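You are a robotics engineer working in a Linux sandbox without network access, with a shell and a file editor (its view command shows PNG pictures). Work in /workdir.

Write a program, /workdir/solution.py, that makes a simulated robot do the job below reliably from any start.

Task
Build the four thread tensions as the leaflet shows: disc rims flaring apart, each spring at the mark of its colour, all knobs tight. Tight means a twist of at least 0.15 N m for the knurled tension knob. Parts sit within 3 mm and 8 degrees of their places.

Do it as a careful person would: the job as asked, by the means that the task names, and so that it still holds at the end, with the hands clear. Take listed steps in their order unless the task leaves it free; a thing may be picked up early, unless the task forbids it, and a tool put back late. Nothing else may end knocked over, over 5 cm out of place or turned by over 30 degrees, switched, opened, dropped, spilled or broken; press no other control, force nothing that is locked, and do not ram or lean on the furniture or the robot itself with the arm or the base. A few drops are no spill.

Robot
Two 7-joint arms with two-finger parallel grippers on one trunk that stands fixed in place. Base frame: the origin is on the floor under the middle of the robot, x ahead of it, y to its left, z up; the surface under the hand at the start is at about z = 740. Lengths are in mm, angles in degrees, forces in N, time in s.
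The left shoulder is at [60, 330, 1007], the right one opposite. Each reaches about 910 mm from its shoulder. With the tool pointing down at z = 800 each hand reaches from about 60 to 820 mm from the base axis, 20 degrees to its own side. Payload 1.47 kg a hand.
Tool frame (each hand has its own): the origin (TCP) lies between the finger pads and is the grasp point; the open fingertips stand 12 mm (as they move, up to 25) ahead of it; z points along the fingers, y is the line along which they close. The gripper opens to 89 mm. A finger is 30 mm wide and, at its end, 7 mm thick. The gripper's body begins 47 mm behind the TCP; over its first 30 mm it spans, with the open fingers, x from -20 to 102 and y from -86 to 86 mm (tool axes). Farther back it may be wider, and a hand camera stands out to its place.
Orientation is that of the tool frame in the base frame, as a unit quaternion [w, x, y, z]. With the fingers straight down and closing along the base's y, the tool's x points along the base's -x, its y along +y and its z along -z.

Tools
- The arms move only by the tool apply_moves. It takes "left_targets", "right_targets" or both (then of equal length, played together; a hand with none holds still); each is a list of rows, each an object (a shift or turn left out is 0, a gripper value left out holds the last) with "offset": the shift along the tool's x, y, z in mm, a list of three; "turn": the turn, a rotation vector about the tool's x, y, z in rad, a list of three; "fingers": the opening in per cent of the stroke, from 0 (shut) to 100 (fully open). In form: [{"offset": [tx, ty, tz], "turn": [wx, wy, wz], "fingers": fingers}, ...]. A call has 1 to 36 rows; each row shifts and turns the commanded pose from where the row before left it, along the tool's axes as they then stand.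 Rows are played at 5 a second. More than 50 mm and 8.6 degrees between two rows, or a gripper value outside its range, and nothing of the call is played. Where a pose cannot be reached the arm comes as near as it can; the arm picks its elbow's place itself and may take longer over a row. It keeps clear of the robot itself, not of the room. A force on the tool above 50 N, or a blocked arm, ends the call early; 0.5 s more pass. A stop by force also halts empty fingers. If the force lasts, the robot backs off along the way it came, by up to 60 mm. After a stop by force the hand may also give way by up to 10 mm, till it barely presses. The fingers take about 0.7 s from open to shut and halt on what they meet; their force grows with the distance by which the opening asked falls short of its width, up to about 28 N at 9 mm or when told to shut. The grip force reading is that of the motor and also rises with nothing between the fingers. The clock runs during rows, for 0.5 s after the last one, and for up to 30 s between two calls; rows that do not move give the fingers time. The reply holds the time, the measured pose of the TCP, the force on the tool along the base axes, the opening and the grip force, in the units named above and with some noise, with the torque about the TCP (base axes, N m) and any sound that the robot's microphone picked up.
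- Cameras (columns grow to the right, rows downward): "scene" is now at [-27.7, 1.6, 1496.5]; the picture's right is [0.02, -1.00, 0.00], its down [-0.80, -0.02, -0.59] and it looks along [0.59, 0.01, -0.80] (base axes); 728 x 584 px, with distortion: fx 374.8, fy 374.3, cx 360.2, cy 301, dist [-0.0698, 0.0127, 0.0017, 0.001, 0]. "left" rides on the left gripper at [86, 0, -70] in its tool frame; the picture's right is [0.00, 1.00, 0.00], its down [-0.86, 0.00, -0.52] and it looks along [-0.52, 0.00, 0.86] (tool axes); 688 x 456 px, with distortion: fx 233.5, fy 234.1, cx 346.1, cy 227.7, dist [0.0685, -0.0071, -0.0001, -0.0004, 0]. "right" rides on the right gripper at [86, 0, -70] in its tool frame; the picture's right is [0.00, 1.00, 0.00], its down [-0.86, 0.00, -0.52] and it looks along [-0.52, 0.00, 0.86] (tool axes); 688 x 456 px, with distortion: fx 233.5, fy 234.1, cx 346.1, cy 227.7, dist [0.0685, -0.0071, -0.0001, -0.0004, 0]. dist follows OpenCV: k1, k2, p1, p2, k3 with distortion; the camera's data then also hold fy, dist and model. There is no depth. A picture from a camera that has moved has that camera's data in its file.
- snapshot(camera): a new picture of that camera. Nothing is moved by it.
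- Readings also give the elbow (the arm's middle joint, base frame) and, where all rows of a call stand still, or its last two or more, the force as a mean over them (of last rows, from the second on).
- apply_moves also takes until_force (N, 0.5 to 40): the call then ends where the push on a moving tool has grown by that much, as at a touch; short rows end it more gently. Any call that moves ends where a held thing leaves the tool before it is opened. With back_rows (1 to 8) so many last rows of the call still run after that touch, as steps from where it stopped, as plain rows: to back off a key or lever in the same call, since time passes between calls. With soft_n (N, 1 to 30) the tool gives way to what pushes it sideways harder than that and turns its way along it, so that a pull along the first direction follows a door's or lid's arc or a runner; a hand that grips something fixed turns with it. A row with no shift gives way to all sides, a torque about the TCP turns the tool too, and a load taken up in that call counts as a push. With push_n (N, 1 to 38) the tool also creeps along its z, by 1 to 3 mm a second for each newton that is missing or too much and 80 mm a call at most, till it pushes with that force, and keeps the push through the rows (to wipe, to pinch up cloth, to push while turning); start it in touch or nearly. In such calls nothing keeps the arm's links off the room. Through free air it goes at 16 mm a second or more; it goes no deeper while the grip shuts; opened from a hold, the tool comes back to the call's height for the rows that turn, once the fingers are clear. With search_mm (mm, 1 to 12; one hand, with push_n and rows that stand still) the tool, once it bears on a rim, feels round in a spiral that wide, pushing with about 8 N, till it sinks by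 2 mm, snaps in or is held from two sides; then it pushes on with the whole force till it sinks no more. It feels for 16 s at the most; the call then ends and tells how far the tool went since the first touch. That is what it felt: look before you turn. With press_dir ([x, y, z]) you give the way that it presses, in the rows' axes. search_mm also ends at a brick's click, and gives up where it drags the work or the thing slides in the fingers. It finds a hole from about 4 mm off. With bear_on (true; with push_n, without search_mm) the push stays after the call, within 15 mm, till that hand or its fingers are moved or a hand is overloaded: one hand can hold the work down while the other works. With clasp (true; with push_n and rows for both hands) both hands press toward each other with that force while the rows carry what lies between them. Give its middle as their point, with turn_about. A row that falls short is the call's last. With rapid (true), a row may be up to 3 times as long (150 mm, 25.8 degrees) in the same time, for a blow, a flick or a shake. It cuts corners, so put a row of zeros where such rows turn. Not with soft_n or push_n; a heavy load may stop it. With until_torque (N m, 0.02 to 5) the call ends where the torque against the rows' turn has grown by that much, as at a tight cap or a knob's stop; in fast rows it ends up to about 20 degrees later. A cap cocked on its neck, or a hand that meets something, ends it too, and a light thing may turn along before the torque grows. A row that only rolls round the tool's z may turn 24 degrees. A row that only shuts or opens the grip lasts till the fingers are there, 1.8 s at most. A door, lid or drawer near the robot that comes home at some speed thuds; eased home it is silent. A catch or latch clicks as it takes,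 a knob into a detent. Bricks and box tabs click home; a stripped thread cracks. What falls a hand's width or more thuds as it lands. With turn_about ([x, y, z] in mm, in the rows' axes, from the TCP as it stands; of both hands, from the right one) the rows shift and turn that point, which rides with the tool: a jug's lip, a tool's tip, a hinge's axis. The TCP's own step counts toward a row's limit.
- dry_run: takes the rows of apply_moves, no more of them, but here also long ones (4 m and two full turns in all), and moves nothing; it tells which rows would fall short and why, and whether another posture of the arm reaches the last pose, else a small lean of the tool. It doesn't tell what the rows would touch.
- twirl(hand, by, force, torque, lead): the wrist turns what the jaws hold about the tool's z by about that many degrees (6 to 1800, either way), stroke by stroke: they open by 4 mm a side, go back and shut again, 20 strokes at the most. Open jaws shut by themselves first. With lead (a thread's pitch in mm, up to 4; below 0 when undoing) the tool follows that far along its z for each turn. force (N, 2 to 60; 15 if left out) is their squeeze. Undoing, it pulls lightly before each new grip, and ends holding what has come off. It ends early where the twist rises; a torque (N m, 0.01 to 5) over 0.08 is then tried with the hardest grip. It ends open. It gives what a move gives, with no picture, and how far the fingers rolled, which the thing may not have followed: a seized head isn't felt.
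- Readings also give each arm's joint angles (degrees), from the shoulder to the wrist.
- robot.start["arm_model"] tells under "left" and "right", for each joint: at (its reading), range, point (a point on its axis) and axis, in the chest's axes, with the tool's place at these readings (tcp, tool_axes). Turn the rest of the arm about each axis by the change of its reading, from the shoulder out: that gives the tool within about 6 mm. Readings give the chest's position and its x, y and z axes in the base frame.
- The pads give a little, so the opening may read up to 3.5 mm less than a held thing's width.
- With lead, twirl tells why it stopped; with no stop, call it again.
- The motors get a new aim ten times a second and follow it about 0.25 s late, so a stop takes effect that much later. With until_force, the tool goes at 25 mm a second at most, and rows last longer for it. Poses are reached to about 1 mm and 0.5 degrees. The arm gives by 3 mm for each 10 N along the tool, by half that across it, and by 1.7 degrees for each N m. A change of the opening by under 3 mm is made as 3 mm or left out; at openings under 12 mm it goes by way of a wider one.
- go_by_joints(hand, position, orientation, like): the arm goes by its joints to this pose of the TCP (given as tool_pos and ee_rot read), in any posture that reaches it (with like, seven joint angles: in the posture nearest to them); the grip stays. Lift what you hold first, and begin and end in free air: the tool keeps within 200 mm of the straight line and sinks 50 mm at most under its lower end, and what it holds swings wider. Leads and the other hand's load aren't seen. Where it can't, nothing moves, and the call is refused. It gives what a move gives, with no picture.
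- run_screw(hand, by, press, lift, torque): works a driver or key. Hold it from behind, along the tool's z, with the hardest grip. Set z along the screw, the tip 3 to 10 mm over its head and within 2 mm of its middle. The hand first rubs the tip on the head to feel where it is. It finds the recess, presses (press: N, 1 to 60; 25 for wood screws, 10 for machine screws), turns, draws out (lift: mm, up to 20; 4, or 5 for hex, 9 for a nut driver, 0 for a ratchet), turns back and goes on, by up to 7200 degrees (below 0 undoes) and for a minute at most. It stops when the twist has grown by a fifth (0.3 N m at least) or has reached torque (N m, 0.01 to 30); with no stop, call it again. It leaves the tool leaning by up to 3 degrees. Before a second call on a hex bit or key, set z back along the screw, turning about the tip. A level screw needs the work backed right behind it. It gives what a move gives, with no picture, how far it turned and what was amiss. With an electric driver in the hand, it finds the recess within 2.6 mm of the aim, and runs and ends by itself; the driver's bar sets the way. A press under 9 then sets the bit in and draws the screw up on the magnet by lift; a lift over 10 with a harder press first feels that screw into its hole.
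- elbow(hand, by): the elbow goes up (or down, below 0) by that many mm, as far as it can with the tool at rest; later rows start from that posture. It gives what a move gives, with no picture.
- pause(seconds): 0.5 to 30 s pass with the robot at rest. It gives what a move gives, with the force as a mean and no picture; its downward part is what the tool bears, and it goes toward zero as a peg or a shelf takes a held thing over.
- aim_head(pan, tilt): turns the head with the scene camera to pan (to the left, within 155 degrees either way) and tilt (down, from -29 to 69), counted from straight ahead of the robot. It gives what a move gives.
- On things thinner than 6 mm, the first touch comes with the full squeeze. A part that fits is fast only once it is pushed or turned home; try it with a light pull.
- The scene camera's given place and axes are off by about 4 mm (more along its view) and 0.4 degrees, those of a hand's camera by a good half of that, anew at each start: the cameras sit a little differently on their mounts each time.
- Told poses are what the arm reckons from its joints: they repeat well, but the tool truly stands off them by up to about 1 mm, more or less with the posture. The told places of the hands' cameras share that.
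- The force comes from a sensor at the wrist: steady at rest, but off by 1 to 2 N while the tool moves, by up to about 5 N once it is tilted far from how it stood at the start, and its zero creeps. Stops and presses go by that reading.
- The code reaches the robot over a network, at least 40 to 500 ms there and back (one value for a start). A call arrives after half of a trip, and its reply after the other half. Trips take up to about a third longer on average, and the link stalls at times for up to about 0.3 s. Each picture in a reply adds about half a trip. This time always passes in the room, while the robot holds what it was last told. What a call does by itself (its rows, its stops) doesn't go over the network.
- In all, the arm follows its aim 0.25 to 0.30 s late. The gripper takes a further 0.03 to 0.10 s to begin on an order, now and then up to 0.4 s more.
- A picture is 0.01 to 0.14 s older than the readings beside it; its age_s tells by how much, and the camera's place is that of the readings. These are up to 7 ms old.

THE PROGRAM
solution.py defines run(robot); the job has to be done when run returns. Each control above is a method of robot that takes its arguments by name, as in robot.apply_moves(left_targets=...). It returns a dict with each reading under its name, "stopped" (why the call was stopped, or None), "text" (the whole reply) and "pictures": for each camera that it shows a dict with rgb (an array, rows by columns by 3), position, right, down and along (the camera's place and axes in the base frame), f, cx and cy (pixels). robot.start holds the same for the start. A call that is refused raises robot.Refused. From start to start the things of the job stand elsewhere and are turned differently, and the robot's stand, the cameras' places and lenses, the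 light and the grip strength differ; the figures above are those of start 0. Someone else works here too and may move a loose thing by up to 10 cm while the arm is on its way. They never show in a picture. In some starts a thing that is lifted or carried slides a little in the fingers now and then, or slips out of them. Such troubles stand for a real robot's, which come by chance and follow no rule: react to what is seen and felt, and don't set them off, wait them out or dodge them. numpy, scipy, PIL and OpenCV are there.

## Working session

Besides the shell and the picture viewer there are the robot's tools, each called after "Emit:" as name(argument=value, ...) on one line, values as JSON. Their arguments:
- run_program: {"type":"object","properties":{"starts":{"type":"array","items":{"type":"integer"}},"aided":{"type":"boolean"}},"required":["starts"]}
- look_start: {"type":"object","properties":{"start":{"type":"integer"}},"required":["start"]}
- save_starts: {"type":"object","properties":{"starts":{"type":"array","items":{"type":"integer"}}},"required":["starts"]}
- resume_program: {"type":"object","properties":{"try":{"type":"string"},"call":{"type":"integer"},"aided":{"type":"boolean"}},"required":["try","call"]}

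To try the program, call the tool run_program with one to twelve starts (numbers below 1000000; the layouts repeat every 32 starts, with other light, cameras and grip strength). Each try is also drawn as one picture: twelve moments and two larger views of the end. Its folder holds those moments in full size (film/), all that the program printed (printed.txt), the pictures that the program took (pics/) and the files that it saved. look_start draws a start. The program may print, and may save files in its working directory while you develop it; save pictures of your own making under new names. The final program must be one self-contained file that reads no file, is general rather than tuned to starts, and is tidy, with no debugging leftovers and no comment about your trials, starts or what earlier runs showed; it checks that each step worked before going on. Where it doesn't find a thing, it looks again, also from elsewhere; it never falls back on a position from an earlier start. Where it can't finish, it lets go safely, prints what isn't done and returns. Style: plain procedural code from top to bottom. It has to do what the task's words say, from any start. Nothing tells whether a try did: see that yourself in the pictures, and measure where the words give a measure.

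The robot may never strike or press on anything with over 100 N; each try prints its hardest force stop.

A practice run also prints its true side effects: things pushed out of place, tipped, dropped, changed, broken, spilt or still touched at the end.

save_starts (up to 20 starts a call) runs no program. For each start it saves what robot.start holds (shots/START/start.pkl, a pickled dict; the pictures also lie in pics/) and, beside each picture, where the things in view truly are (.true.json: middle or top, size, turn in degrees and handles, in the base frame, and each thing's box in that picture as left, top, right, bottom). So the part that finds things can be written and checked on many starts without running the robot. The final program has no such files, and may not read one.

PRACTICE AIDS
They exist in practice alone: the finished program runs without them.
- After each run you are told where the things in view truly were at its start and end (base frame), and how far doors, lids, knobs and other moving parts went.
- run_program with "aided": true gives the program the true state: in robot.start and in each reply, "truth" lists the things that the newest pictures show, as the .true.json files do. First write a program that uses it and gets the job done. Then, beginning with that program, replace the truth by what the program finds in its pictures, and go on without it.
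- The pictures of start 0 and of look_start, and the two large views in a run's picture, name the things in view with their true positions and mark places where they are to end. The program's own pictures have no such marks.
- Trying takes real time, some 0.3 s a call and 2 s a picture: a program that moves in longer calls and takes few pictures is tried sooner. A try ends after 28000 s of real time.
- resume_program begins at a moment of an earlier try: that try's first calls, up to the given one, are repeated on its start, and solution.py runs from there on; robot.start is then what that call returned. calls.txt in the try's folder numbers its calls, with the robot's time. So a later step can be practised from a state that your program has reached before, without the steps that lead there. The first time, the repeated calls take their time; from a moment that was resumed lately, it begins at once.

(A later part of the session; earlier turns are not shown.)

```bash
cd /workdir && ls && wc -l src/*.py && cat mk.sh && cat src/1_head.py
```

```text
cal0.pkl
cal0.py
crop.py
crop2.py
drops.py
ed.py
ev.py
exp1.py
exp2.py
fit_dev.py
geo.py
lib0.py
lib1.py
log.txt
mk.sh
mont.py
o1.txt
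o2.txt
off.py
pics
runs
shots
sol_base.py
solution.py
src
src_bak_013
src_bak_015
start0
stats.py
t1.py
t10.py
t11.py
t12.py
t13.py
t14.py
t15.py
t16.py
t17.py
t18.py
t19.py
t2.py
t20.py
t3.py
t4.py
t5.py
t6.py
t7.py
t8.py
t9.py
t_survey.py
v
  117 src/1_head.py
  458 src/2_pics.py
   72 src/3_grip.py
  152 src/4_move.py
  151 src/5_survey.py
  353 src/6_work.py
   92 src/9_dev.py
 1395 total
#!/bin/bash
cd /workdir
if [ "$1" = final ]; then cat src/[1-8]_*.py > solution.py; else cat src/[1-9]_*.py > solution.py; fi
python3 -c "import solution"
"""Builds the four thread tensions: bush, steel disc, brass disc, spring and knob on each stud.

Lengths are in mm and places in the base frame. A part's place is the middle of its underside.
"""
import itertools

import cv2
import numpy as np
from scipy import ndimage
from scipy.optimize import least_squares, minimize
from scipy.signal import fftconvolve
from scipy.spatial.transform import Rotation

# The bench and the kit.
TABLE = 740.0
PANEL_TOP = TABLE + 18
STUD_TOP = PANEL_TOP + 60
PLATE_TOP = TABLE + 6
RACK_TOP = TABLE + 10
RACK_SEAT = TABLE + 36
STUD_PITCH = 62.0
STUD_BEHIND_MARK = 30.0
PLATE = (-16.0, 76.0, 144.0)
PANEL = (-8.0, 58.0, 124.0)
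MARK_SIZE = (12.0, 32.0)
THREAD_LEAD = 1.25
TIGHT = 0.22
LAYERS = ('bush', 'steel', 'brass', 'spring', 'knob')
HUES = {'yellow': 44.0, 'green': 130.0, 'red': 2.0, 'blue': 223.0}
SIZE = {'bush': (20.0, 16.0), 'steel': (34.0, 4.0), 'brass': (34.0, 4.0),
        'spring': (15.0, 24.0), 'knob': (27.4, 20.0)}
DISCS = ('steel', 'brass')
BODY = {'bush': (10.0, 0.3, 15.7), 'steel': (17.0, 0.0, 1.3), 'brass': (17.0, 2.7, 4.0),
        'spring': (7.5, 0.8, 23.2), 'knob': (13.5, 6.0, 19.5)}
CAP_RADIUS = 10.5
HOLLOW_SIDE = {'steel': -1, 'brass': 1}
GROOVES = (9.75, 14.4)
BORE = {'bush': (4.75, 0.5, 15.5), 'steel': (4.8, 0.2, 3.8), 'brass': (4.8, 0.2, 3.8), 'spring': (5.4, 1.0, 23.0)}
BENCH = (230.0, 980.0, -500.0, 520.0)
ROOM = (100.0, 1120.0, -660.0, 680.0)
CELL = 2.0

# The robot.
HANDS = ('left', 'right')
SIDE = {'left': 1.0, 'right': -1.0}
STROKE = 88.8
WRIST_BACK = 247.0
WRIST_REACH = 628.0
TRAVEL = TABLE + 150
FRONT = 620.0
SQUEEZE = 9.0
UP = np.array([0.0, 0.0, 1.0])

state = {}


class Trouble(Exception):
    """Something that keeps the job from being finished."""


def layer_of(kind):
    """Springs go by their colours, all other parts by the name of their layer."""
    return 'spring' if kind in HUES else kind


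def level(angle):
    """The level unit vector at this heading in degrees."""
    return np.array([np.cos(np.radians(angle)), np.sin(np.radians(angle)), 0.0])


def heading(vector):
    return np.degrees(np.arctan2(vector[1], vector[0]))


def unit(vectors):
    return vectors / np.maximum(np.linalg.norm(vectors, axis=-1, keepdims=True), 1e-9)


def apart(a, b):
    """The distance of two places as seen from above."""
    return np.linalg.norm((np.asarray(a) - b)[..., :2], axis=-1)


def lean_of(axis):
    """The angle between an axis and straight up."""
    return np.degrees(np.arccos(np.clip(axis[2], -1, 1)))


def square_to(axis):
    """Two unit vectors that stand square to the axis and to each other."""
    first = unit(np.cross(axis, np.eye(3)[np.argmin(np.abs(axis))]))
    return np.array([first, np.cross(axis, first)])


def rings(middle, axis, radii):
    """Rings of points round an axis, as an array of radii by angles."""
    angles = np.radians(np.arange(0, 360, 15))
    return middle + np.multiply.outer(radii, np.stack([np.cos(angles), np.sin(angles)], 1) @ square_to(axis))


def hull(kind, axis):
    """The points on which a part can rest, from its place."""
    (radius, low, high), height = BODY[layer_of(kind)], SIZE[layer_of(kind)][1]
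    ends = [(radius, low), (radius, high), (min(radius, 10), 0), (min(radius, 10), height)]
    return np.concatenate([rings(along * axis, axis, size) for size, along in ends])


def middle_of(kind, place, axis):
    """The middle of the part's widest stretch, by which it is gripped."""
    return place + np.mean(BODY[layer_of(kind)][1:]) * axis


def turned(degrees):
    """The matrix of a rotation vector given in degrees."""
    return Rotation.from_rotvec(np.radians(degrees)).as_matrix()
```

```bash
cd /workdir && cat src/2_pics.py
```

```text
# ---------------------------------------------------------------- pictures

def remounted(pic, mount):
    """The picture with its camera shifted and turned in the camera's own axes."""
    return dict(pic, eye=pic['told_eye'] + mount[:3] @ pic['told_axes'],
                axes=turned(mount[3:]) @ pic['told_axes'])


def project(pic, points):
    """The pixels (column, row) at which these points show."""
    seen = (points - pic['eye']) @ pic['axes'].T
    depth = np.maximum(seen[..., 2], 1.0)
    x, y = np.clip(seen[..., 0] / depth, -2, 2), np.clip(seen[..., 1] / depth, -2, 2)
    k1, k2, p1, p2, k3 = pic['dist']
    r2 = x * x + y * y
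    gain = 1 + r2 * (k1 + r2 * (k2 + r2 * k3))
    return np.stack([pic['cx'] + pic['f'] * (x * gain + 2 * p1 * x * y + p2 * (r2 + 2 * x * x)),
                     pic['cy'] + pic['fy'] * (y * gain + 2 * p2 * x * y + p1 * (r2 + 2 * y * y))], -1)


def sample(image, pixels):
    """The image's values at these pixels, zero outside it."""
    if image.ndim == 3:
        return np.stack([sample(image[..., k], pixels) for k in range(image.shape[2])], -1)
    return ndimage.map_coordinates(image, [pixels[..., 1], pixels[..., 0]], order=1)


def pixel_size(pic, point):
    return np.linalg.norm(point - pic['eye']) / pic['f']


def grid(region, z, step):
    """Points on a level grid over the region (x from, x to, y from, y to)."""
    x, y = np.meshgrid(np.arange(region[0], region[1], step),
                       np.arange(region[2], region[3], step), indexing='ij')
    return np.stack([x, y, np.full_like(x, z)], -1)


def around(place, reach):
    return place[0] - reach, place[0] + reach + 0.01, place[1] - reach, place[1] + reach + 0.01


def is_within(points, region):
    return np.all((points[..., :2] > region[::2]) & (points[..., :2] < region[1::2]), -1)


def prepared(raw, mount, fingers=None):
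    """A picture ready for measuring: colours scaled by the bench's grey, the fingers masked out.

    fingers is the TCP's place, the tool's axes and the opening, for a hand's camera.
    """
    u, _, v = np.linalg.svd(np.array([raw['right'], raw['down'], raw['along']], float))
    pic = {key: raw[key] for key in ('f', 'fy', 'cx', 'cy', 'dist')}
    pic = remounted(dict(pic, told_eye=np.array(raw['position'], float), told_axes=u @ v), mount)
    rgb = np.asarray(raw['rgb'], np.float32)
    free = np.ones(rgb.shape[:2], np.uint8)
    if fingers:
        pic['tcp'], axes, gap = fingers
        for low, high in finger_boxes(gap):
            corners = np.array(list(itertools.product(*zip(low - 1.5, high + 1.5))))
            pixels = project(pic, pic['tcp'] + corners @ axes.T)
            cv2.fillConvexPoly(free, cv2.convexHull(pixels.astype(np.int32)), 0)
    pic['free'] = free.astype(np.float32)
    pixels = project(pic, grid((300, 780, -250, 380), TABLE, 8))
    bench = sample(rgb, pixels)[sample(pic['free'], pixels) > 0.99]
    bench = bench[(np.ptp(bench, axis=1) < 0.25 * bench.max(1)) & (bench.max(1) > 50)]
    if len(bench) > 20:
        bench = bench[bench.sum(1) <= np.percentile(bench.sum(1), 75)]
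    pic['rgb'] = rgb / (np.median(bench, 0) if len(bench) else np.float32(140))
    pic['hue'], pic['sat'], pic['value'] = cv2.split(cv2.cvtColor(pic['rgb'], cv2.COLOR_RGB2HSV))
    pic['likeness'] = {}
    return pic


def ramp(values, zero, one):
    return np.clip((values - zero) / (one - zero), 0, 1)


def likeness(pic, kind):
    """For each pixel, from 0 to 1, how much it looks like that kind of surface."""
    if kind not in pic['likeness']:
        sat, value = pic['sat'], pic['value']
        if kind == 'bush':
            like = ramp(value, 0.7, 0.4) * ramp(sat * value, 0.2, 0.12)
        elif kind == 'knob':
            like = ramp(value, 0.45, 1.2) * ramp(sat, 0.45, 0.3)
        elif kind == 'steel':
            like = ramp(sat, 0.4, 0.25) * ramp(value, 0.3, 0.5)
        else:
            hue, width = {'brass': (47, 17), 'yellow': (47, 17), 'wood': (24, 13)}.get(kind) or (HUES[kind], 24)
            off = np.abs((pic['hue'] - hue + 180) % 360 - 180)
            width = {'red': 15, 'green': 35}.get(kind, width)
            pale, full = (0.13, 0.35) if kind == 'green' else (0.2, 0.5)
            like = ramp(off, width, width - 5) * ramp(sat, pale, full) * ramp(sat * value, 0.04, 0.1)
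        pic['likeness'][kind] = like * pic['free']
    return pic['likeness'][kind]


def pixel_normals(pic, points, normals, tangents):
    """Unit vectors in the picture that stand square on an edge and point outward."""
    pixels = project(pic, points)
    along = unit(project(pic, points + 0.1 * tangents) - pixels)
    across = along[..., ::-1] * [1, -1]
    outward = np.sum(across * (project(pic, points + 0.1 * normals) - pixels), -1, keepdims=True)
    return across * np.where(outward < 0, -1, 1)


def edges_along(pic, lines):
    """Reads rows of pixels that run from inside a thing out over a plain background.

    Gives for each row where the outermost edge lies (from -1 to 1), whether it is a clear one,
    and the colours inside and outside.
    """
    profile = sample(pic['rgb'], lines)
    inside, outside = profile[:, :3].mean(1), profile[:, -3:].mean(1)
    change = np.linalg.norm(profile - outside[:, None], axis=2)
    half, steps = change.max(1) / 2, lines.shape[1] - 1
    last = np.minimum(steps - np.argmax(change[:, ::-1] >= half[:, None], axis=1), steps - 1)
    before, after = np.take_along_axis(change, np.stack([last, last + 1], 1), 1).T
    offset = 2 * (last + (before - half) / np.maximum(before - after, 1e-6)) / steps - 1
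    clear = (sample(pic['free'], lines).min(1) > 0.99) & (np.abs(offset) < 0.7) & (half > 0.07)
    return offset, clear & (change[:, -1] < 0.3 * half), inside, outside


# ---------------------------------------------------------------- the panel

def on_panel(panel, points):
    """Points given from the middle of the row of marks (behind, left, up), in the base frame."""
    return panel[:3] + np.asarray(points, float) @ turned([0, 0, panel[3]]).T


def mark_place(index):
    return np.array([0.0, (1.5 - index) * STUD_PITCH, 0.0])


def stud_top(panel, index):
    return on_panel(panel, mark_place(index) + [STUD_BEHIND_MARK, 0, STUD_TOP - PANEL_TOP])


def find_marks(pic, region):
    """The row of four colour marks: the panel (x, y, z, turn) and its colours from the left."""
    step = 1.5
    points = grid(region, PANEL_TOP, step)
    pixels = project(pic, points)
    patches = []
    for colour in HUES:
        mask = (sample(likeness(pic, colour), pixels) > 0.5).astype(np.uint8)
        count, labels, stats, _ = cv2.connectedComponentsWithStats(mask)
        patches.append([(points[labels == k].mean(0), colour) for k in range(1, count)
                        if 150 < stats[k, cv2.CC_STAT_AREA] * step ** 2 < 750])
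    best, found = 6.0, None
    for row in itertools.product(*patches):
        row = sorted(row, key=lambda patch: -patch[0][1])
        places = np.array([place for place, _ in row])
        panel = np.append(places.mean(0), heading(places[0] - places[3]) - 90)
        misfit = apart(places, on_panel(panel, [mark_place(k) for k in range(4)])).max()
        if misfit < best:
            best, found = misfit, (panel, [colour for _, colour in row])
    return found


def mark_edges(pic, panel, colours):
    """Where the marks' edges show: points on the panel, their pixels and the edges' normals."""
    points, normals, names = [], [], []
    for index, colour in enumerate(colours):
        for axis, sign in itertools.product((0, 1), (-1, 1)):
            half, other = MARK_SIZE[axis] / 2, MARK_SIZE[1 - axis] / 2
            for along in np.arange(3 - other, other - 2.9, 1.5):
                points.append(mark_place(index) + sign * half * np.eye(3)[axis] + along * np.eye(3)[1 - axis])
                normals.append(sign * np.eye(3)[axis])
                names.append(colour)
    points, normals, names = np.array(points), np.array(normals), np.array(names)
    steps = np.linspace(-3, 3, 31)
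    pixels = project(pic, on_panel(panel, points[:, None] + normals[:, None] * steps[:, None]))
    offset, good, inside, outside = edges_along(pic, pixels)
    good &= (outside.min(1) > 0.8) & (np.ptp(outside, axis=1) < 0.33 * outside.max(1))
    good &= np.linalg.norm(inside - outside, axis=1) > 0.4
    for colour in colours:
        good &= (names != colour) | (sample(likeness(pic, colour), pixels[:, 2]) > 0.4)
    points, normals, offset = points[good], normals[good], 3 * offset[good]
    outward = normals @ turned([0, 0, panel[3]]).T
    seen = on_panel(panel, points + normals * offset[:, None])
    return points, project(pic, seen), pixel_normals(pic, seen, outward, np.cross(UP, outward))


def edge_misses(pic, panel, edges):
    points, pixels, normals = edges
    return np.sum((project(pic, on_panel(panel, points)) - pixels) * normals, -1)


def fit_mount(pairs, panel, colours):
    """The error in a hand camera's mount and the panel's place, from near and far views of the marks.

    The arm's own error depends on its posture, so each pair of views may see the panel a little shifted.
    """
    views = [(pic, number) for number, pair in enumerate(pairs) for pic in pair]
    start = np.r_[np.zeros(6), panel, np.zeros(3 * len(pairs))]
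    spread = np.r_[2, 2, 3, 0.2, 0.2, 0.2, 30, 30, 0.7, 5, np.full(3 * len(pairs), 0.5)]
    marks = [mark_place(k) for k in range(4)]
    rows = [(pic, find_marks(pic, around(panel, 170))) for pic, _ in views]
    rows = [(pic, project(pic, on_panel(row[0], marks))) for pic, row in rows if row and row[1] == colours]
    if len(rows) < 3:
        return None

    def scenes(x):
        return [(remounted(pic, x[:6]), x[6:10] + np.append(x[10:].reshape(-1, 3)[k], 0)) for pic, k in views]

    def rough(x):
        misses = [project(remounted(pic, x[:6]), on_panel(x[6:10], marks)) - pixels for pic, pixels in rows]
        return np.r_[np.ravel(misses), (x - start) / spread]

    def fine(x):
        misses = [edge_misses(*scene, found) for scene, found in zip(scenes(x), edges)]
        return np.r_[np.concatenate(misses), (x - start) / spread / 2]

    x = least_squares(rough, start, loss='soft_l1').x
    for _ in range(3):
        edges = [mark_edges(*scene, colours) for scene in scenes(x)]
        x = least_squares(fine, x, loss='soft_l1', f_scale=0.7).x
    misses = fine(x)[:-len(x)]
    return (x[:6], x[6:10]) if len(misses) > 300 and np.median(np.abs(misses)) < 0.5 else None


def refit_panel(pic, panel, colours):
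    """The panel as this picture shows it, which takes out the arm's own error in this posture."""
    spread = np.array([2.0, 2.0, 1.5, 0.4])
    x = panel
    for _ in range(3):
        edges = mark_edges(pic, x, colours)
        if len(edges[0]) < 30:
            return None
        x = least_squares(lambda x: np.r_[edge_misses(pic, x, edges), (x - panel) / spread],
                          x, loss='soft_l1', f_scale=0.5).x
    return x


# ---------------------------------------------------------------- loose parts

def edge_model(kind, place, eye, axis, shape):
    """A part's edges as seen from the eye: points from its place, outward normals and tangents.

    shape is 'cap' for a knob's pale cap, 'outline' for the outline alone, 'all' for the edges within it too.
    """
    radius, low, high = (CAP_RADIUS, 20.0, 20.0) if shape == 'cap' else BODY[layer_of(kind)]
    above = (eye - place) @ axis
    toward = eye - place - above * axis + 1e-6
    angles = np.radians(np.arange(-177.5, 180, 5))
    radial = np.cos(angles)[:, None] * unit(toward) + np.sin(angles)[:, None] * np.cross(axis, unit(toward))
    flank = np.arccos(min(1.0, radius / np.linalg.norm(toward)))
    near = np.abs(angles) < flank
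    edges = []

    def add(size, height, which, normals):
        edges.append((size * radial[which] + height * axis, normals[which], np.cross(axis, radial[which])))

    ends = [(high, 1, above > high), (low, -1, above < low)]
    for height, sign, facing in ends:
        add(radius, height, near ^ facing, radial if facing else np.tile(sign * axis, (len(radial), 1)))
    count = int(0.35 * (high - low) * flank * np.linalg.norm(toward) / np.linalg.norm(eye - place))
    for side in radial[[np.argmin(np.abs(angles - flank)), np.argmin(np.abs(angles + flank))]]:
        heights = np.linspace(low, high, count + 2)[1:-1, None]
        edges.append((radius * side + heights * axis, np.tile(side, (count, 1)), np.tile(axis, (count, 1))))
    for height, sign, facing in ends if shape == 'all' else ():
        every_other = np.arange(len(radial)) % 2 == 0
        if facing and kind == 'knob' and sign > 0:
            add(CAP_RADIUS, 20.0, np.ones_like(near), radial)
        elif facing and kind != 'knob':
            bore, *mouths = BORE[layer_of(kind)]
            back, front = mouths[::sign]
            sight = eye - place - back * axis - bore * radial
            through = bore * radial + (front - back) * (sight / (sight @ axis)[:, None] - axis)
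            add(bore, front, every_other, radial)
            add(bore, back, every_other & (np.linalg.norm(through, axis=1) < bore - 0.6) & (kind not in DISCS), radial)
            add(GROOVES[1], 2 + sign, every_other & (HOLLOW_SIDE.get(kind) == sign), radial)
            add(radius, height, near & (kind == 'bush'), radial)
    return [np.concatenate(column) for column in zip(*edges)]


def edge_pixels(pic, kind, places, axis, shape):
    """For each place, the pixels of the part's edges; and the outward normals of those edges."""
    middle = places.reshape(-1, 3).mean(0)
    points, normals, tangents = edge_model(kind, middle, pic['eye'], axis, shape)
    return project(pic, places[..., None, :] + points), pixel_normals(pic, middle + points, normals, tangents)


def contrast(pic, kind, places, axis=UP):
    """For each place, how much more the inside of the part's outline looks like it than the outside."""
    by_cap = kind == 'knob' and axis[2] > 0.9
    pixels, across = edge_pixels(pic, kind, places, axis, 'cap' if by_cap else 'outline')
    size = pixel_size(pic, places.reshape(-1, 3).mean(0))
    pixels, across = pixels[..., ::2, :], across[::2]
    inward, outward = (max(1.5 / size, 1), 1.6 / size) if by_cap else (max(1.1 / size, 1), max(1.4 / size, 1.2))
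    like = likeness(pic, 'bush' if kind == 'knob' and not by_cap else kind)
    return np.mean(sample(like, pixels - inward * across) - sample(like, pixels + outward * across), -1)


def edginess(pic, kind, places, axis=UP, shape='outline'):
    """For each place, from about 0 to 1, how much of the part's edges the picture shows."""
    pixels, across = edge_pixels(pic, kind, places, axis, shape)
    step = np.linalg.norm(sample(pic['rgb'], pixels + 0.8 * across) - sample(pic['rgb'], pixels - 0.8 * across), axis=-1)
    return 0.2 + np.sum((step / (step + 0.4) - 0.2) * sample(pic['free'], pixels), -1) / 90


def best_place(pic, kind, near, reach):
    """The best place for such a part within reach of a guess, and its contrast there."""
    for reach, step in ((reach, 1.5), (1.5, 0.5)):
        places = grid(around(near, reach), near[2], step).reshape(-1, 3)
        scores = contrast(pic, kind, places)
        near = places[np.argmax(scores)]
    return near, scores.max()


def sightings(pic, kind, region):
    """Places in the region where a part of this kind seems to stand, each with its contrast."""
    width, height = SIZE[layer_of(kind)]
    foot = RACK_SEAT if kind in DISCS else TABLE
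    step = 2.0
    points = grid(region, foot + (height if kind == 'knob' else height / 2), step)
    pixels = project(pic, points)
    like = sample(likeness(pic, kind), pixels)
    if kind == 'knob':
        dark = ndimage.gaussian_filter(sample(likeness(pic, 'bush'), pixels), 10 / step)
        like = ramp(like, 0.6, 1) * ramp(dark, 0.05, 0.15)
    if kind == 'steel':
        like = like * ramp(ndimage.gaussian_filter(sample(likeness(pic, 'wood'), pixels), 16 / step), 0.1, 0.25)
    blob = ndimage.gaussian_filter(like, 0.25 * width / step) - ndimage.gaussian_filter(like, 0.8 * width / step)
    peaks = (blob == ndimage.maximum_filter(blob, int(width / step))) & (blob > 0.15)
    found = []
    for point in points[peaks]:
        place, score = best_place(pic, kind, np.r_[point[:2], foot], 7.5)
        if score > 0.33:
            found.append((place, score))
    found.sort(key=lambda sighting: -sighting[1])
    return [(place, score) for k, (place, score) in enumerate(found)
            if all(apart(place, other) > width for other, _ in found[:k])]


def refined(merit, kind, place, axis, shifts, pivots=()):
    """Moves a part along the shifts and turns it about the pivots to the most merit. Gives place, axis and merit."""
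    half = SIZE[layer_of(kind)][1] / 2
    shifts, pivots = np.reshape(shifts, (-1, 3)), np.reshape(pivots, (-1, 3))

    def posed(x):
        along = turned(6 * x[len(shifts):] @ pivots) @ axis
        return place + x[:len(shifts)] @ shifts + half * (axis - along), along

    count = len(shifts) + len(pivots)
    first = np.vstack([np.zeros(count), 0.6 * np.eye(count)]) - 0.15
    found = minimize(lambda x: 0.002 * x @ x - merit(*posed(x)), first[0], method='Nelder-Mead',
                     options={'initial_simplex': first, 'xatol': 0.03, 'fatol': 1e-3})
    return (*posed(found.x), -found.fun)


def fit_edges(pic, kind, place, axis, shifts, shape='all'):
    return refined(lambda *pose: edginess(pic, kind, *pose, shape), kind, place, axis, shifts)


# ---------------------------------------------------------------- parts that lie anyhow

def ring_kernel(low, high, step, wave=0):
    """Weights on a ring between two radii; with a wave they are complex and wind round it that often."""
    x, y = np.meshgrid(*[np.arange(-14, 15) * step] * 2, indexing='ij')
    ring = (np.hypot(x, y) >= low) & (np.hypot(x, y) <= high)
    return ring * np.exp(1j * wave * np.arctan2(y, x)) / ring.sum()


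def presence(pic, kind, points, step):
    """For each point of a level grid, how much its surroundings look like such a part.

    Discs are known by their rim and hole, all else as a patch of its colour.
    """
    pixels = project(pic, points)
    like = sample(likeness(pic, 'bush' if kind == 'knob' else kind), pixels)
    if kind not in DISCS:
        like = cv2.morphologyEx(like, cv2.MORPH_CLOSE, np.ones((15, 15) if kind == 'knob' else (3, 3), np.uint8))
        size = min(SIZE[layer_of(kind)]) / step
        return ndimage.gaussian_filter(like, 0.25 * size) - ndimage.gaussian_filter(like, 0.8 * size)
    down, across = np.gradient(sample(pic['rgb'], pixels), axis=(0, 1))
    edges = np.sum((down - 1j * across) ** 2, -1) * sample(pic['free'], pixels)
    edges /= np.abs(edges) + 0.1 * np.sqrt(np.abs(edges)) + 1e-9
    rim, hole = (np.clip(fftconvolve(edges, ring_kernel(*radii, step, 2), 'same').real, 0, 1)
                 for radii in ((14.5, 17.5), (3.6, 5.8)))
    return np.sqrt(rim * hole) * fftconvolve(like, ring_kernel(7, 14, step), 'same').real


def suspects(pics, kind, region):
    """Points in the region, at any height, round which the pictures show something like this part; best first."""
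    step = 1.5
    points = np.array([grid(region, TABLE + z, step) for z in (4, 10, 16, 22, 30, 39, 52, 68, 86)])
    seen = np.array([sample(pic['free'], project(pic, points)) for pic in pics])
    scores = np.array([[presence(pic, kind, layer, step) for layer in points] for pic in pics])
    scores = np.sum(scores * seen, 0) / np.maximum(seen.sum(0), 1.5)
    peaks = (scores == ndimage.maximum_filter(scores, (17, 13, 13))) & (scores > 0.17)
    return points[peaks][np.argsort(-scores[peaks])]


def dips(pic, points, step):
    """How much darker the picture is at these points than a step before and after them."""
    before, at, after = (np.log(sample(pic['rgb'], project(pic, points + way * step)).sum(-1) + 0.3) for way in (-1, 0, 1))
    return np.clip(np.minimum(before, after) - at, 0, 0.3)


def groove_depth(pic, place, axis):
    """How plainly a disc shows the dark line that runs round its hollow side only."""
    middle = place + (2 + np.sign((pic['eye'] - place) @ axis)) * axis
    points = rings(middle, axis, GROOVES[0] + np.arange(-1.25, 1.3, 0.25))
    return dips(pic, points, 1.5 * pixel_size(pic, place) * unit(points - middle)).max(0).mean()


def coil_depth(pic, place, axis):
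    """How plainly a spring that is seen from the side shows the gaps between its coils."""
    sight = pic['eye'] - place
    points = place + 7 * unit(sight - (sight @ axis) * axis) + np.arange(4, 20, 0.5).reshape(-1, 8, 1) * axis
    return np.median(dips(pic, points, 2 * axis).max(1))


def agreement(pics, kind, places, axis):
    """For each place, how well the pictures agree with such a part lying there along this axis."""
    total = 0
    for pic in pics:
        total += edginess(pic, kind, places, axis, 'all') + contrast(pic, kind, places, axis) * (0.3 if kind == 'steel' else 1)
        if kind == 'knob':
            facing = unit(pic['eye'] - places.reshape(-1, 3)[0]) @ axis
            boss, cap = (sample(likeness(pic, 'bush'), project(pic, places + height * axis)) for height in (2, 21.5))
            total -= 0.3 * ((1 - boss) * (facing < 0.6) + cap * (facing > -0.3))
    return total / len(pics)


def fit_pose(pics, kind, middle, leans, floor):
    """The place, axis and score of the part that best explains the pictures and does not sink into the floor."""
    def merit(places, axis):
        sunk = -clearance(floor, places[..., None, :] + hull(kind, axis))
        return agreement(pics, kind, places, axis) - 0.05 * np.maximum(sunk - 0.5, 0)

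    middles = middle + np.array(list(itertools.product(*[(-3, -1.5, 0, 1.5, 3)] * 2, (-5, -2, 1, 4))))
    guesses = []
    for lean in leans:
        for turn in range(0, 360, 30 if lean % 180 else 360):
            axis = turned(lean * level(turn)) @ UP
            places = middles - middle_of(kind, 0, axis)
            scores = merit(places, axis)
            guesses.append((scores.max(), places[np.argmax(scores)], axis))
    guesses.sort(key=lambda guess: -guess[0])
    fits = [refined(merit, kind, place, axis, np.diag([1, 1, 2]), square_to(axis)) for _, place, axis in guesses[:4]]
    return max(fits, key=lambda fit: fit[2])


def fit_part(pics, kind, middle, floor):
    """The part of this kind that the pictures show round this point, whichever way up it lies."""
    leans = np.array([0, 18, 36] if kind in DISCS else [0, 45, 90, 135, 180] if kind == 'knob' else [0, 45, 90])
    if kind in DISCS:
        place, axis, _ = fit_pose(pics, kind, middle, leans, floor)
        hollow_up = np.mean([groove_depth(pic, place, axis) for pic in pics]) > 0.028
        leans = leans if hollow_up == (HOLLOW_SIDE[kind] > 0) else 180 - leans
    place, axis, score = fit_pose(pics, kind, middle, leans, floor)
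    if kind in HUES and lean_of(axis) > 30:
        score *= ramp(np.mean([coil_depth(pic, place, axis) for pic in pics]), 0.02, 0.06)
    return {'kind': kind, 'place': place, 'axis': axis, 'score': score}
```

```bash
cd /workdir && cat src/3_grip.py src/4_move.py
```

```text
# ---------------------------------------------------------------- the gripper and its room

def fingertip(gap):
    """How far the fingertips stand ahead of the TCP at this opening."""
    return np.interp(gap, [0, 13, 22, 34, 45, 65, STROKE], [24.5, 25.2, 25.1, 24.7, 23.5, 20, 12.4])


def finger_boxes(gap):
    """Both fingers as boxes (low corner, high corner) in the tool frame."""
    tip, half = fingertip(gap), gap / 2
    boxes = []
    for wide, thick, front, back in ((15, 7.5, 0, 18), (15, 13, 18, 40), (17, 19, 40, 52), (20, 36, 52, 64)):
        boxes.append(([-wide, half, tip - back], [wide, half + thick, tip - front]))
        boxes.append(([-wide, -half - thick, tip - back], [wide, -half, tip - front]))
    boxes.append(([-20, -half - 52, -75], [20, half + 52, min(tip - 62, -42)]))
    return np.array(boxes, float)



def gripper_points(gap):
    """Points all over the fingers, the gripper's body, its camera and the wrist, in the tool frame."""
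    body = [([0, -27, -100], [102, 27, -47]), ([-40, -62, -160], [40, 62, -70]), ([-50, -50, -280], [50, 50, -160])]
    points = []
    for low, high in [*finger_boxes(gap), *np.array(body, float)]:
        counts = np.ceil((high - low) / np.interp(high[2], [-70, -15], [14, 4])).astype(int) + 1
        block = np.stack(np.meshgrid(*map(np.linspace, low, high, counts)), -1).reshape(-1, 3)
        points.append(block[np.any((block == low) | (block == high), axis=1)])
    return np.concatenate(points)


def cells(points):
    """The cells of the room's map in which these points lie."""
    rows = np.clip(np.rint((points[..., 0] - ROOM[0]) / CELL), 0, (ROOM[1] - ROOM[0]) / CELL - 1)
    columns = np.clip(np.rint((points[..., 1] - ROOM[2]) / CELL), 0, (ROOM[3] - ROOM[2]) / CELL - 1)
    return rows.astype(int), columns.astype(int)


def widened(heights, margin):
    size = 2 * int(round(margin / CELL)) + 1
    return cv2.dilate(heights, cv2.getStructuringElement(cv2.MORPH_ELLIPSE, (size, size)))


def seat_height(layers):
    """The height of a stack of so many layers."""
    return PANEL_TOP + sum(SIZE[layer][1] for layer in LAYERS[:layers])


def skyline(but_part=None, but_stud=None):
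    """A map of how high things stand on the bench, without one part or one stud."""
    posts = [(place, 8, RACK_SEAT + 7) for place in state['pins']]
    for part in state['parts']:
        width, height = SIZE[layer_of(part['kind'])]
        if part is not but_part:
            posts.append((part['place'], width / 2, part['place'][2] + height))
    for index, built in enumerate(state['built']):
        stud = stud_top(state['panel']['scene'], index)
        guide = on_panel(state['panel']['scene'], mark_place(index) + [STUD_BEHIND_MARK + 22, -24, 0])
        posts.append((guide, 5, PANEL_TOP + 19))
        posts += [(stud, SIZE[LAYERS[k]][0] / 2, seat_height(k + 1)) for k in range(built)]
        if index != but_stud:
            posts.append((stud, 4, STUD_TOP))
    heights = np.full_like(state['ground'], TABLE)
    for place, radius, top in sorted(posts, key=lambda post: post[2]):
        row, column = cells(place)
        cv2.circle(heights, (int(column), int(row)), int(np.ceil(radius / CELL)), float(top), -1)
    return np.maximum(heights, state['ground'])


def clearance(heights, points):
    """How far the lowest of these points stays above the things under it."""
    return np.min(points[..., 2] - heights[cells(points)], -1)


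# ---------------------------------------------------------------- moving

def command(name, **arguments):
    state['reply'] = getattr(state['robot'], name)(**arguments)
    return state['reply']


def reading(hand, name):
    return state['reply'][f'{hand}_{name}']


def tool_pose(hand):
    w, x, y, z = reading(hand, 'ee_rot')
    return np.array(reading(hand, 'tool_pos'), float), Rotation.from_quat([x, y, z, w]).as_matrix()


def look(camera):
    raw = state['robot'].snapshot(camera=camera)['pictures'][camera]
    fingers = (*tool_pose(camera), reading(camera, 'finger_gap')) if camera in HANDS else None
    return prepared(raw, state['mount'][camera], fingers)


def shoulder(hand):
    return np.array([60.0, 330.0 * SIDE[hand], 1007.0])


def outward(hand, position):
    return heading(position - shoulder(hand))


def stretch(hand, position, axes):
    """How far from the shoulder the wrist has to be for this pose of the tool."""
    back = position - WRIST_BACK * axes[:, 2] - shoulder(hand)
    along = back @ axes[:, 2]
    return np.hypot(along, np.linalg.norm(back - along * axes[:, 2]) - 76)


def axes_of(angles):
    """The tool's axes from its lean (a level rotation vector) and the heading of its camera side."""
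    return turned([angles[0], angles[1], 0]) @ turned([0, 0, angles[2]]) @ np.diag([1.0, -1, -1])


def angles_of(axes, near):
    """The reverse of axes_of, with the heading as near as can be to a given one."""
    lean = unit(np.cross(-UP, axes[:, 2])) * np.degrees(np.arccos(np.clip(-axes[2, 2], -1, 1)))
    return np.array([lean[0], lean[1], near + (heading(turned(-lean) @ axes[:, 0]) - near + 180) % 360 - 180])


def tool_axes(yaw, tilt, roll=0.0):
    """The fingers tilted from straight down toward the heading yaw; without roll the camera is on that side."""
    return axes_of([*(tilt * level(yaw - 90))[:2], yaw + roll])


def glide(hand, *poses, step=45.0, gap=None, settle=2, **guard):
    """Moves the tool in straight lines through poses (position, axes). Tells whether it got there."""
    position, axes = tool_pose(hand)
    angles = angles_of(axes, outward(hand, position) + SIDE[hand] * reading(hand, 'joint angles')[6])
    rows = []
    for goal, goal_axes in poses:
        goal_angles = angles_of(goal_axes, outward(hand, goal))
        count = int(max(np.linalg.norm(goal - position) / step, np.linalg.norm(goal_angles - angles) / 7.5)) + 1
        for point, angles in zip(np.linspace(position, goal, count + 1)[1:],
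                                 np.linspace(angles, goal_angles, count + 1)[1:]):
            rows.append({'offset': (axes.T @ (point - position)).tolist(),
                         'turn': Rotation.from_matrix(axes.T @ axes_of(angles)).as_rotvec().tolist()})
            position, axes = point, axes_of(angles)
    rows += [{'offset': [0, 0, 0]} for _ in range(settle)]
    if gap is not None:
        rows[0]['fingers'] = 100 * gap / STROKE
    for first in range(0, len(rows), 36):
        if command('apply_moves', **{f'{hand}_targets': rows[first:first + 36]}, **guard)['stopped']:
            return False
    return True


def set_fingers(hand, gap):
    command('apply_moves', **{f'{hand}_targets': [{'fingers': 100 * gap / STROKE}]})
    return reading(hand, 'finger_gap')


def rise(hand, height=TRAVEL, step=25.0):
    position, axes = tool_pose(hand)
    if position[2] < height - 1:
        glide(hand, (np.r_[position[:2], height], axes), step=step)


def lower(hand, height, force, step=0.8):
    """Lowers the tool to that height or until it bears; a stop counts only if it gets no further."""
    for _ in range(8):
        position, axes = tool_pose(hand)
        if glide(hand, (np.r_[position[:2], height], axes), step=step, settle=1, until_force=force):
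            return True
        if position[2] - tool_pose(hand)[0][2] < 0.8:
            break
    return False


def is_at(hand, goal, goal_axes, within):
    position, axes = tool_pose(hand)
    return np.linalg.norm(position - goal) < within and np.trace(axes.T @ goal_axes) > 2.998


def in_the_open(position):
    """The nearest place that is high over the work and well in front of the leaflets."""
    return np.array([min(position[0], FRONT), position[1], max(position[2], TRAVEL + 25)])


def swing(hand, goal, axes):
    """Takes the arm by its joints to this pose, which brings its elbow up and unwinds its wrist."""
    x, y, z, w = Rotation.from_matrix(axes).as_quat()
    out = outward(hand, goal - WRIST_BACK * axes[:, 2])
    like = [-SIDE[hand] * out, 0, 0, 120, 0, 45, SIDE[hand] * (angles_of(axes, out)[2] - out)]
    try:
        command('go_by_joints', hand=hand, position=goal.tolist(), orientation=[w, x, y, z], like=like)
    except state['robot'].Refused:
        return False
    return is_at(hand, goal, axes, 10)


def cross_over(hand, goal, goal_axes, gap=None):
    """Goes to a pose at travelling height or above, keeping in front of the leaflets. Tells whether it arrived."""
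    rise(hand)
    position, axes = tool_pose(hand)
    wound = abs(reading(hand, 'joint angles')[2]) > 60
    if wound or apart(position, goal) > 100 or np.trace(axes.T @ goal_axes) < 2.7:
        glide(hand, (in_the_open(position), axes))
        if not swing(hand, in_the_open(goal), goal_axes):
            glide(hand, (np.r_[in_the_open(goal)[:2], goal[2]], goal_axes))
    glide(hand, (goal, goal_axes), gap=gap)
    if apart(tool_pose(hand)[0], goal) > 3:
        glide(hand, (goal + 4 * UP, goal_axes), (goal, goal_axes))
    return is_at(hand, goal, goal_axes, 6)


def travel(hand, goal, goal_axes, gap=None):
    """Takes the tool up, over and down to a pose, with the other hand out of the way. Tells whether it arrived."""
    for other in state['working'] - {hand}:
        park(other)
    state['working'] = {hand}
    above = np.r_[goal[:2], max(goal[2], TRAVEL)]
    if not cross_over(hand, above, goal_axes, gap):
        clear = np.array([430.0, 100.0 * SIDE[hand], 1000.0])
        cross_over(hand, clear, tool_axes(outward(hand, clear), 0))
        if not cross_over(hand, above, goal_axes, gap):
            return False
    return goal[2] >= TRAVEL or glide(hand, (goal, goal_axes), step=20, until_force=8)


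def park(hand):
    cross_over(hand, np.array([400.0, 480.0 * SIDE[hand], 990.0]), tool_axes(0, 0))
    state['working'] -= {hand}
```

```bash
cd /workdir && cat src/5_survey.py
```

```text
# ---------------------------------------------------------------- looking round

def panel_area(points, margin=0.0, size=PLATE):
    """Which of the points lie over the panel's base plate, or over its body."""
    panel = state['panel']['scene']
    local = (points - panel[:3]) @ turned([0, 0, panel[3]])
    return (local[..., 0] > size[0] - margin) & (local[..., 0] < size[1] + margin) & (np.abs(local[..., 1]) < size[2] + margin)


def is_behind(pic, place, top, foot, radius):
    """Whether a column with this top, foot height and radius stands between the camera and the place."""
    heights = np.linspace(foot, top[2], 12)[:, None]
    sight = place + (pic['eye'] - place) * (heights - place[2]) / (pic['eye'][2] - place[2])
    return apart(sight, top).min() < radius


def is_hidden(pic, part, discs=()):
    """Whether a stack on the panel or one of these discs stands between the camera and the part."""
    middle = part['place'] + UP * SIZE[layer_of(part['kind'])][1] / 2
    stacks = [np.r_[stud_top(state['panel']['scene'], index)[:2], seat_height(built)]
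              for index, built in enumerate(state['built']) if built]
    return (any(is_behind(pic, middle, top, PANEL_TOP, 22) for top in stacks)
            or any(is_behind(pic, middle, disc['place'] + 4 * UP, disc['place'][2], 22) for disc in discs))


def map_leaflets(pic):
    """Maps the leaflets as slopes that rise from where the bench's grey turns to white."""
    points = grid(ROOM, TABLE, CELL)
    pixels = project(pic, points)
    value = sample(pic['value'], pixels)
    paper = (value > 1.17) & (value > 1.12 * np.roll(value, 8, axis=0)) & (sample(pic['sat'], pixels) < 0.3)
    paper &= (points[..., 0] > state['panel']['scene'][0] + 170) & ~state['rack']
    paper = cv2.morphologyEx(paper.astype(np.uint8), cv2.MORPH_CLOSE, np.ones((1, 23), np.uint8))
    paper = cv2.morphologyEx(paper, cv2.MORPH_OPEN, np.ones((2, 45), np.uint8))
    behind = np.cumsum(np.maximum.accumulate(paper, axis=0), axis=0) * CELL
    state['leaflets'] = TABLE + np.minimum(behind * np.tan(np.radians(60)), 270)


def map_rack(pics, region):
    """Maps the wooden rack within this region."""
    points = grid(ROOM, RACK_TOP, CELL)
    pixels = [project(pic, points) for pic in pics]
    seen = sum(sample(pic['free'], at) for pic, at in zip(pics, pixels))
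    wood = sum(sample(likeness(pic, 'wood'), at) for pic, at in zip(pics, pixels)) > 0.5 * seen + 0.01
    wood = cv2.morphologyEx(wood.astype(np.uint8), cv2.MORPH_OPEN, np.ones((5, 5), np.uint8))
    wood = cv2.morphologyEx(wood, cv2.MORPH_CLOSE, np.ones((25, 25), np.uint8)) > 0
    state['rack'] = np.where(is_within(points, region) & (seen > 0.5), wood, state.get('rack', False))


def ground():
    """A map of the surfaces on which a part can rest."""
    points = grid(ROOM, TABLE, CELL)
    slabs = [state['leaflets'], RACK_TOP * state['rack'], PLATE_TOP * panel_area(points), PANEL_TOP * panel_area(points, size=PANEL)]
    return np.max(slabs, 0).astype(np.float32)


def map_ground(pic):
    map_rack([pic], BENCH)
    map_leaflets(pic)
    state['ground'] = ground()
    state['wood'] = state['rack']


def map_clutter(pic):
    """Maps whatever else shows on the bench, as being about as high as a hand is wide."""
    points = grid(ROOM, TABLE + 15, CELL)
    pixels = project(pic, points)
    odd = (sample(likeness(pic, 'bush'), pixels) > 0.6) | (sample(pic['sat'], pixels) > 0.35)
    odd &= ~panel_area(points, 10) & (widened(state['wood'].astype(np.uint8), 24) == 0)
    for part in state['parts']:
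        odd &= apart(points, part['place']) > SIZE[layer_of(part['kind'])][0] / 2 + 16
    odd = cv2.morphologyEx(odd.astype(np.uint8), cv2.MORPH_OPEN, np.ones((2, 2), np.uint8))
    state['clutter'] = (TABLE + 45.0 * odd).astype(np.float32)


def loose_parts(pic, region):
    """The loose parts that the picture shows in this region, each as kind, place and score."""
    found = []
    for kind in ('knob', 'brass', 'steel', *HUES, 'bush'):
        for place, score in sightings(pic, kind, region):
            part = {'kind': kind, 'place': place, 'score': score}
            discs = [other for other in found if other['kind'] in DISCS]
            if kind in DISCS:
                likely = state['wood'][cells(place)] and score > 0.5 and all(apart(place, d['place']) > 45 for d in discs)
            else:
                likely = state['ground'][cells(place)] == TABLE and score > 0.42
            likely = likely and not panel_area(place) and not is_hidden(pic, part, discs)
            if likely and all(apart(place, other['place']) > 22 for other in found):
                found.append(part)
    return found


def is_same(part, other):
    return part['kind'] == other['kind'] and apart(part['place'], other['place']) < 10


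def find_panel():
    """Finds the panel with the head's camera, which turns to other views if need be."""
    for pan, tilt in ((0, 52), (-12, 45), (12, 58), (0, 40)):
        command('aim_head', pan=pan, tilt=tilt)
        found = find_marks(look('scene'), BENCH)
        if found:
            state['panel'] = {'scene': found[0]}
            state['colours'] = found[1]
            return
    raise Trouble('the panel with its colour marks is not to be seen')


def calibrate(hand):
    """Views the marks from several sides to learn how the hand's camera sits and where the panel is."""
    middle = state['panel']['scene'][:3]
    pairs = []
    for rolls in ((-125, -40, 40, 125), (85, 0, -85)):
        for roll in rolls:
            for tilt in range(10, 50, 5):
                axes = tool_axes(outward(hand, middle), tilt, roll)
                near = middle - axes @ [55, 0, 135]
                near[2] = max(near[2], TRAVEL)
                far = near - axes @ [0, 0, 140]
                if max(stretch(hand, near, axes), stretch(hand, far, axes)) < WRIST_REACH - 10:
                    pairs.append([])
                    for position in (near, far) if len(pairs) % 2 else (far, near):
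                        travel(hand, position, axes, gap=STROKE)
                        pairs[-1].append(look(hand))
                    break
        found = fit_mount(pairs, state['panel']['scene'], state['colours'])
        if found:
            state['mount'][hand], state['panel'][hand] = found
            return
    raise Trouble(f'the {hand} camera does not show the colour marks well enough')


def survey():
    """With the hands out of the way, notes from the head's camera what stands where."""
    for hand in list(state['working']):
        park(hand)
    pic = look('scene')
    panel = np.mean([state['panel'][hand] for hand in HANDS], 0)
    seen = find_marks(pic, around(panel, 170))
    if seen:
        state['mount']['scene'][:3] += pic['told_axes'] @ np.r_[(panel - seen[0])[:2], 0]
        pic = remounted(pic, state['mount']['scene'])
    state['panel']['scene'] = panel
    map_ground(pic)
    hidden = [part for part in state['parts'] if is_hidden(pic, part)]
    state['parts'] = hidden + [part for part in loose_parts(pic, BENCH)
                               if not any(is_same(part, other) for other in state['refuted'])]
    state['pins'] = state['pins'] or [part['place'] for part in state['parts'] if part['kind'] in DISCS]
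    map_clutter(pic)
```

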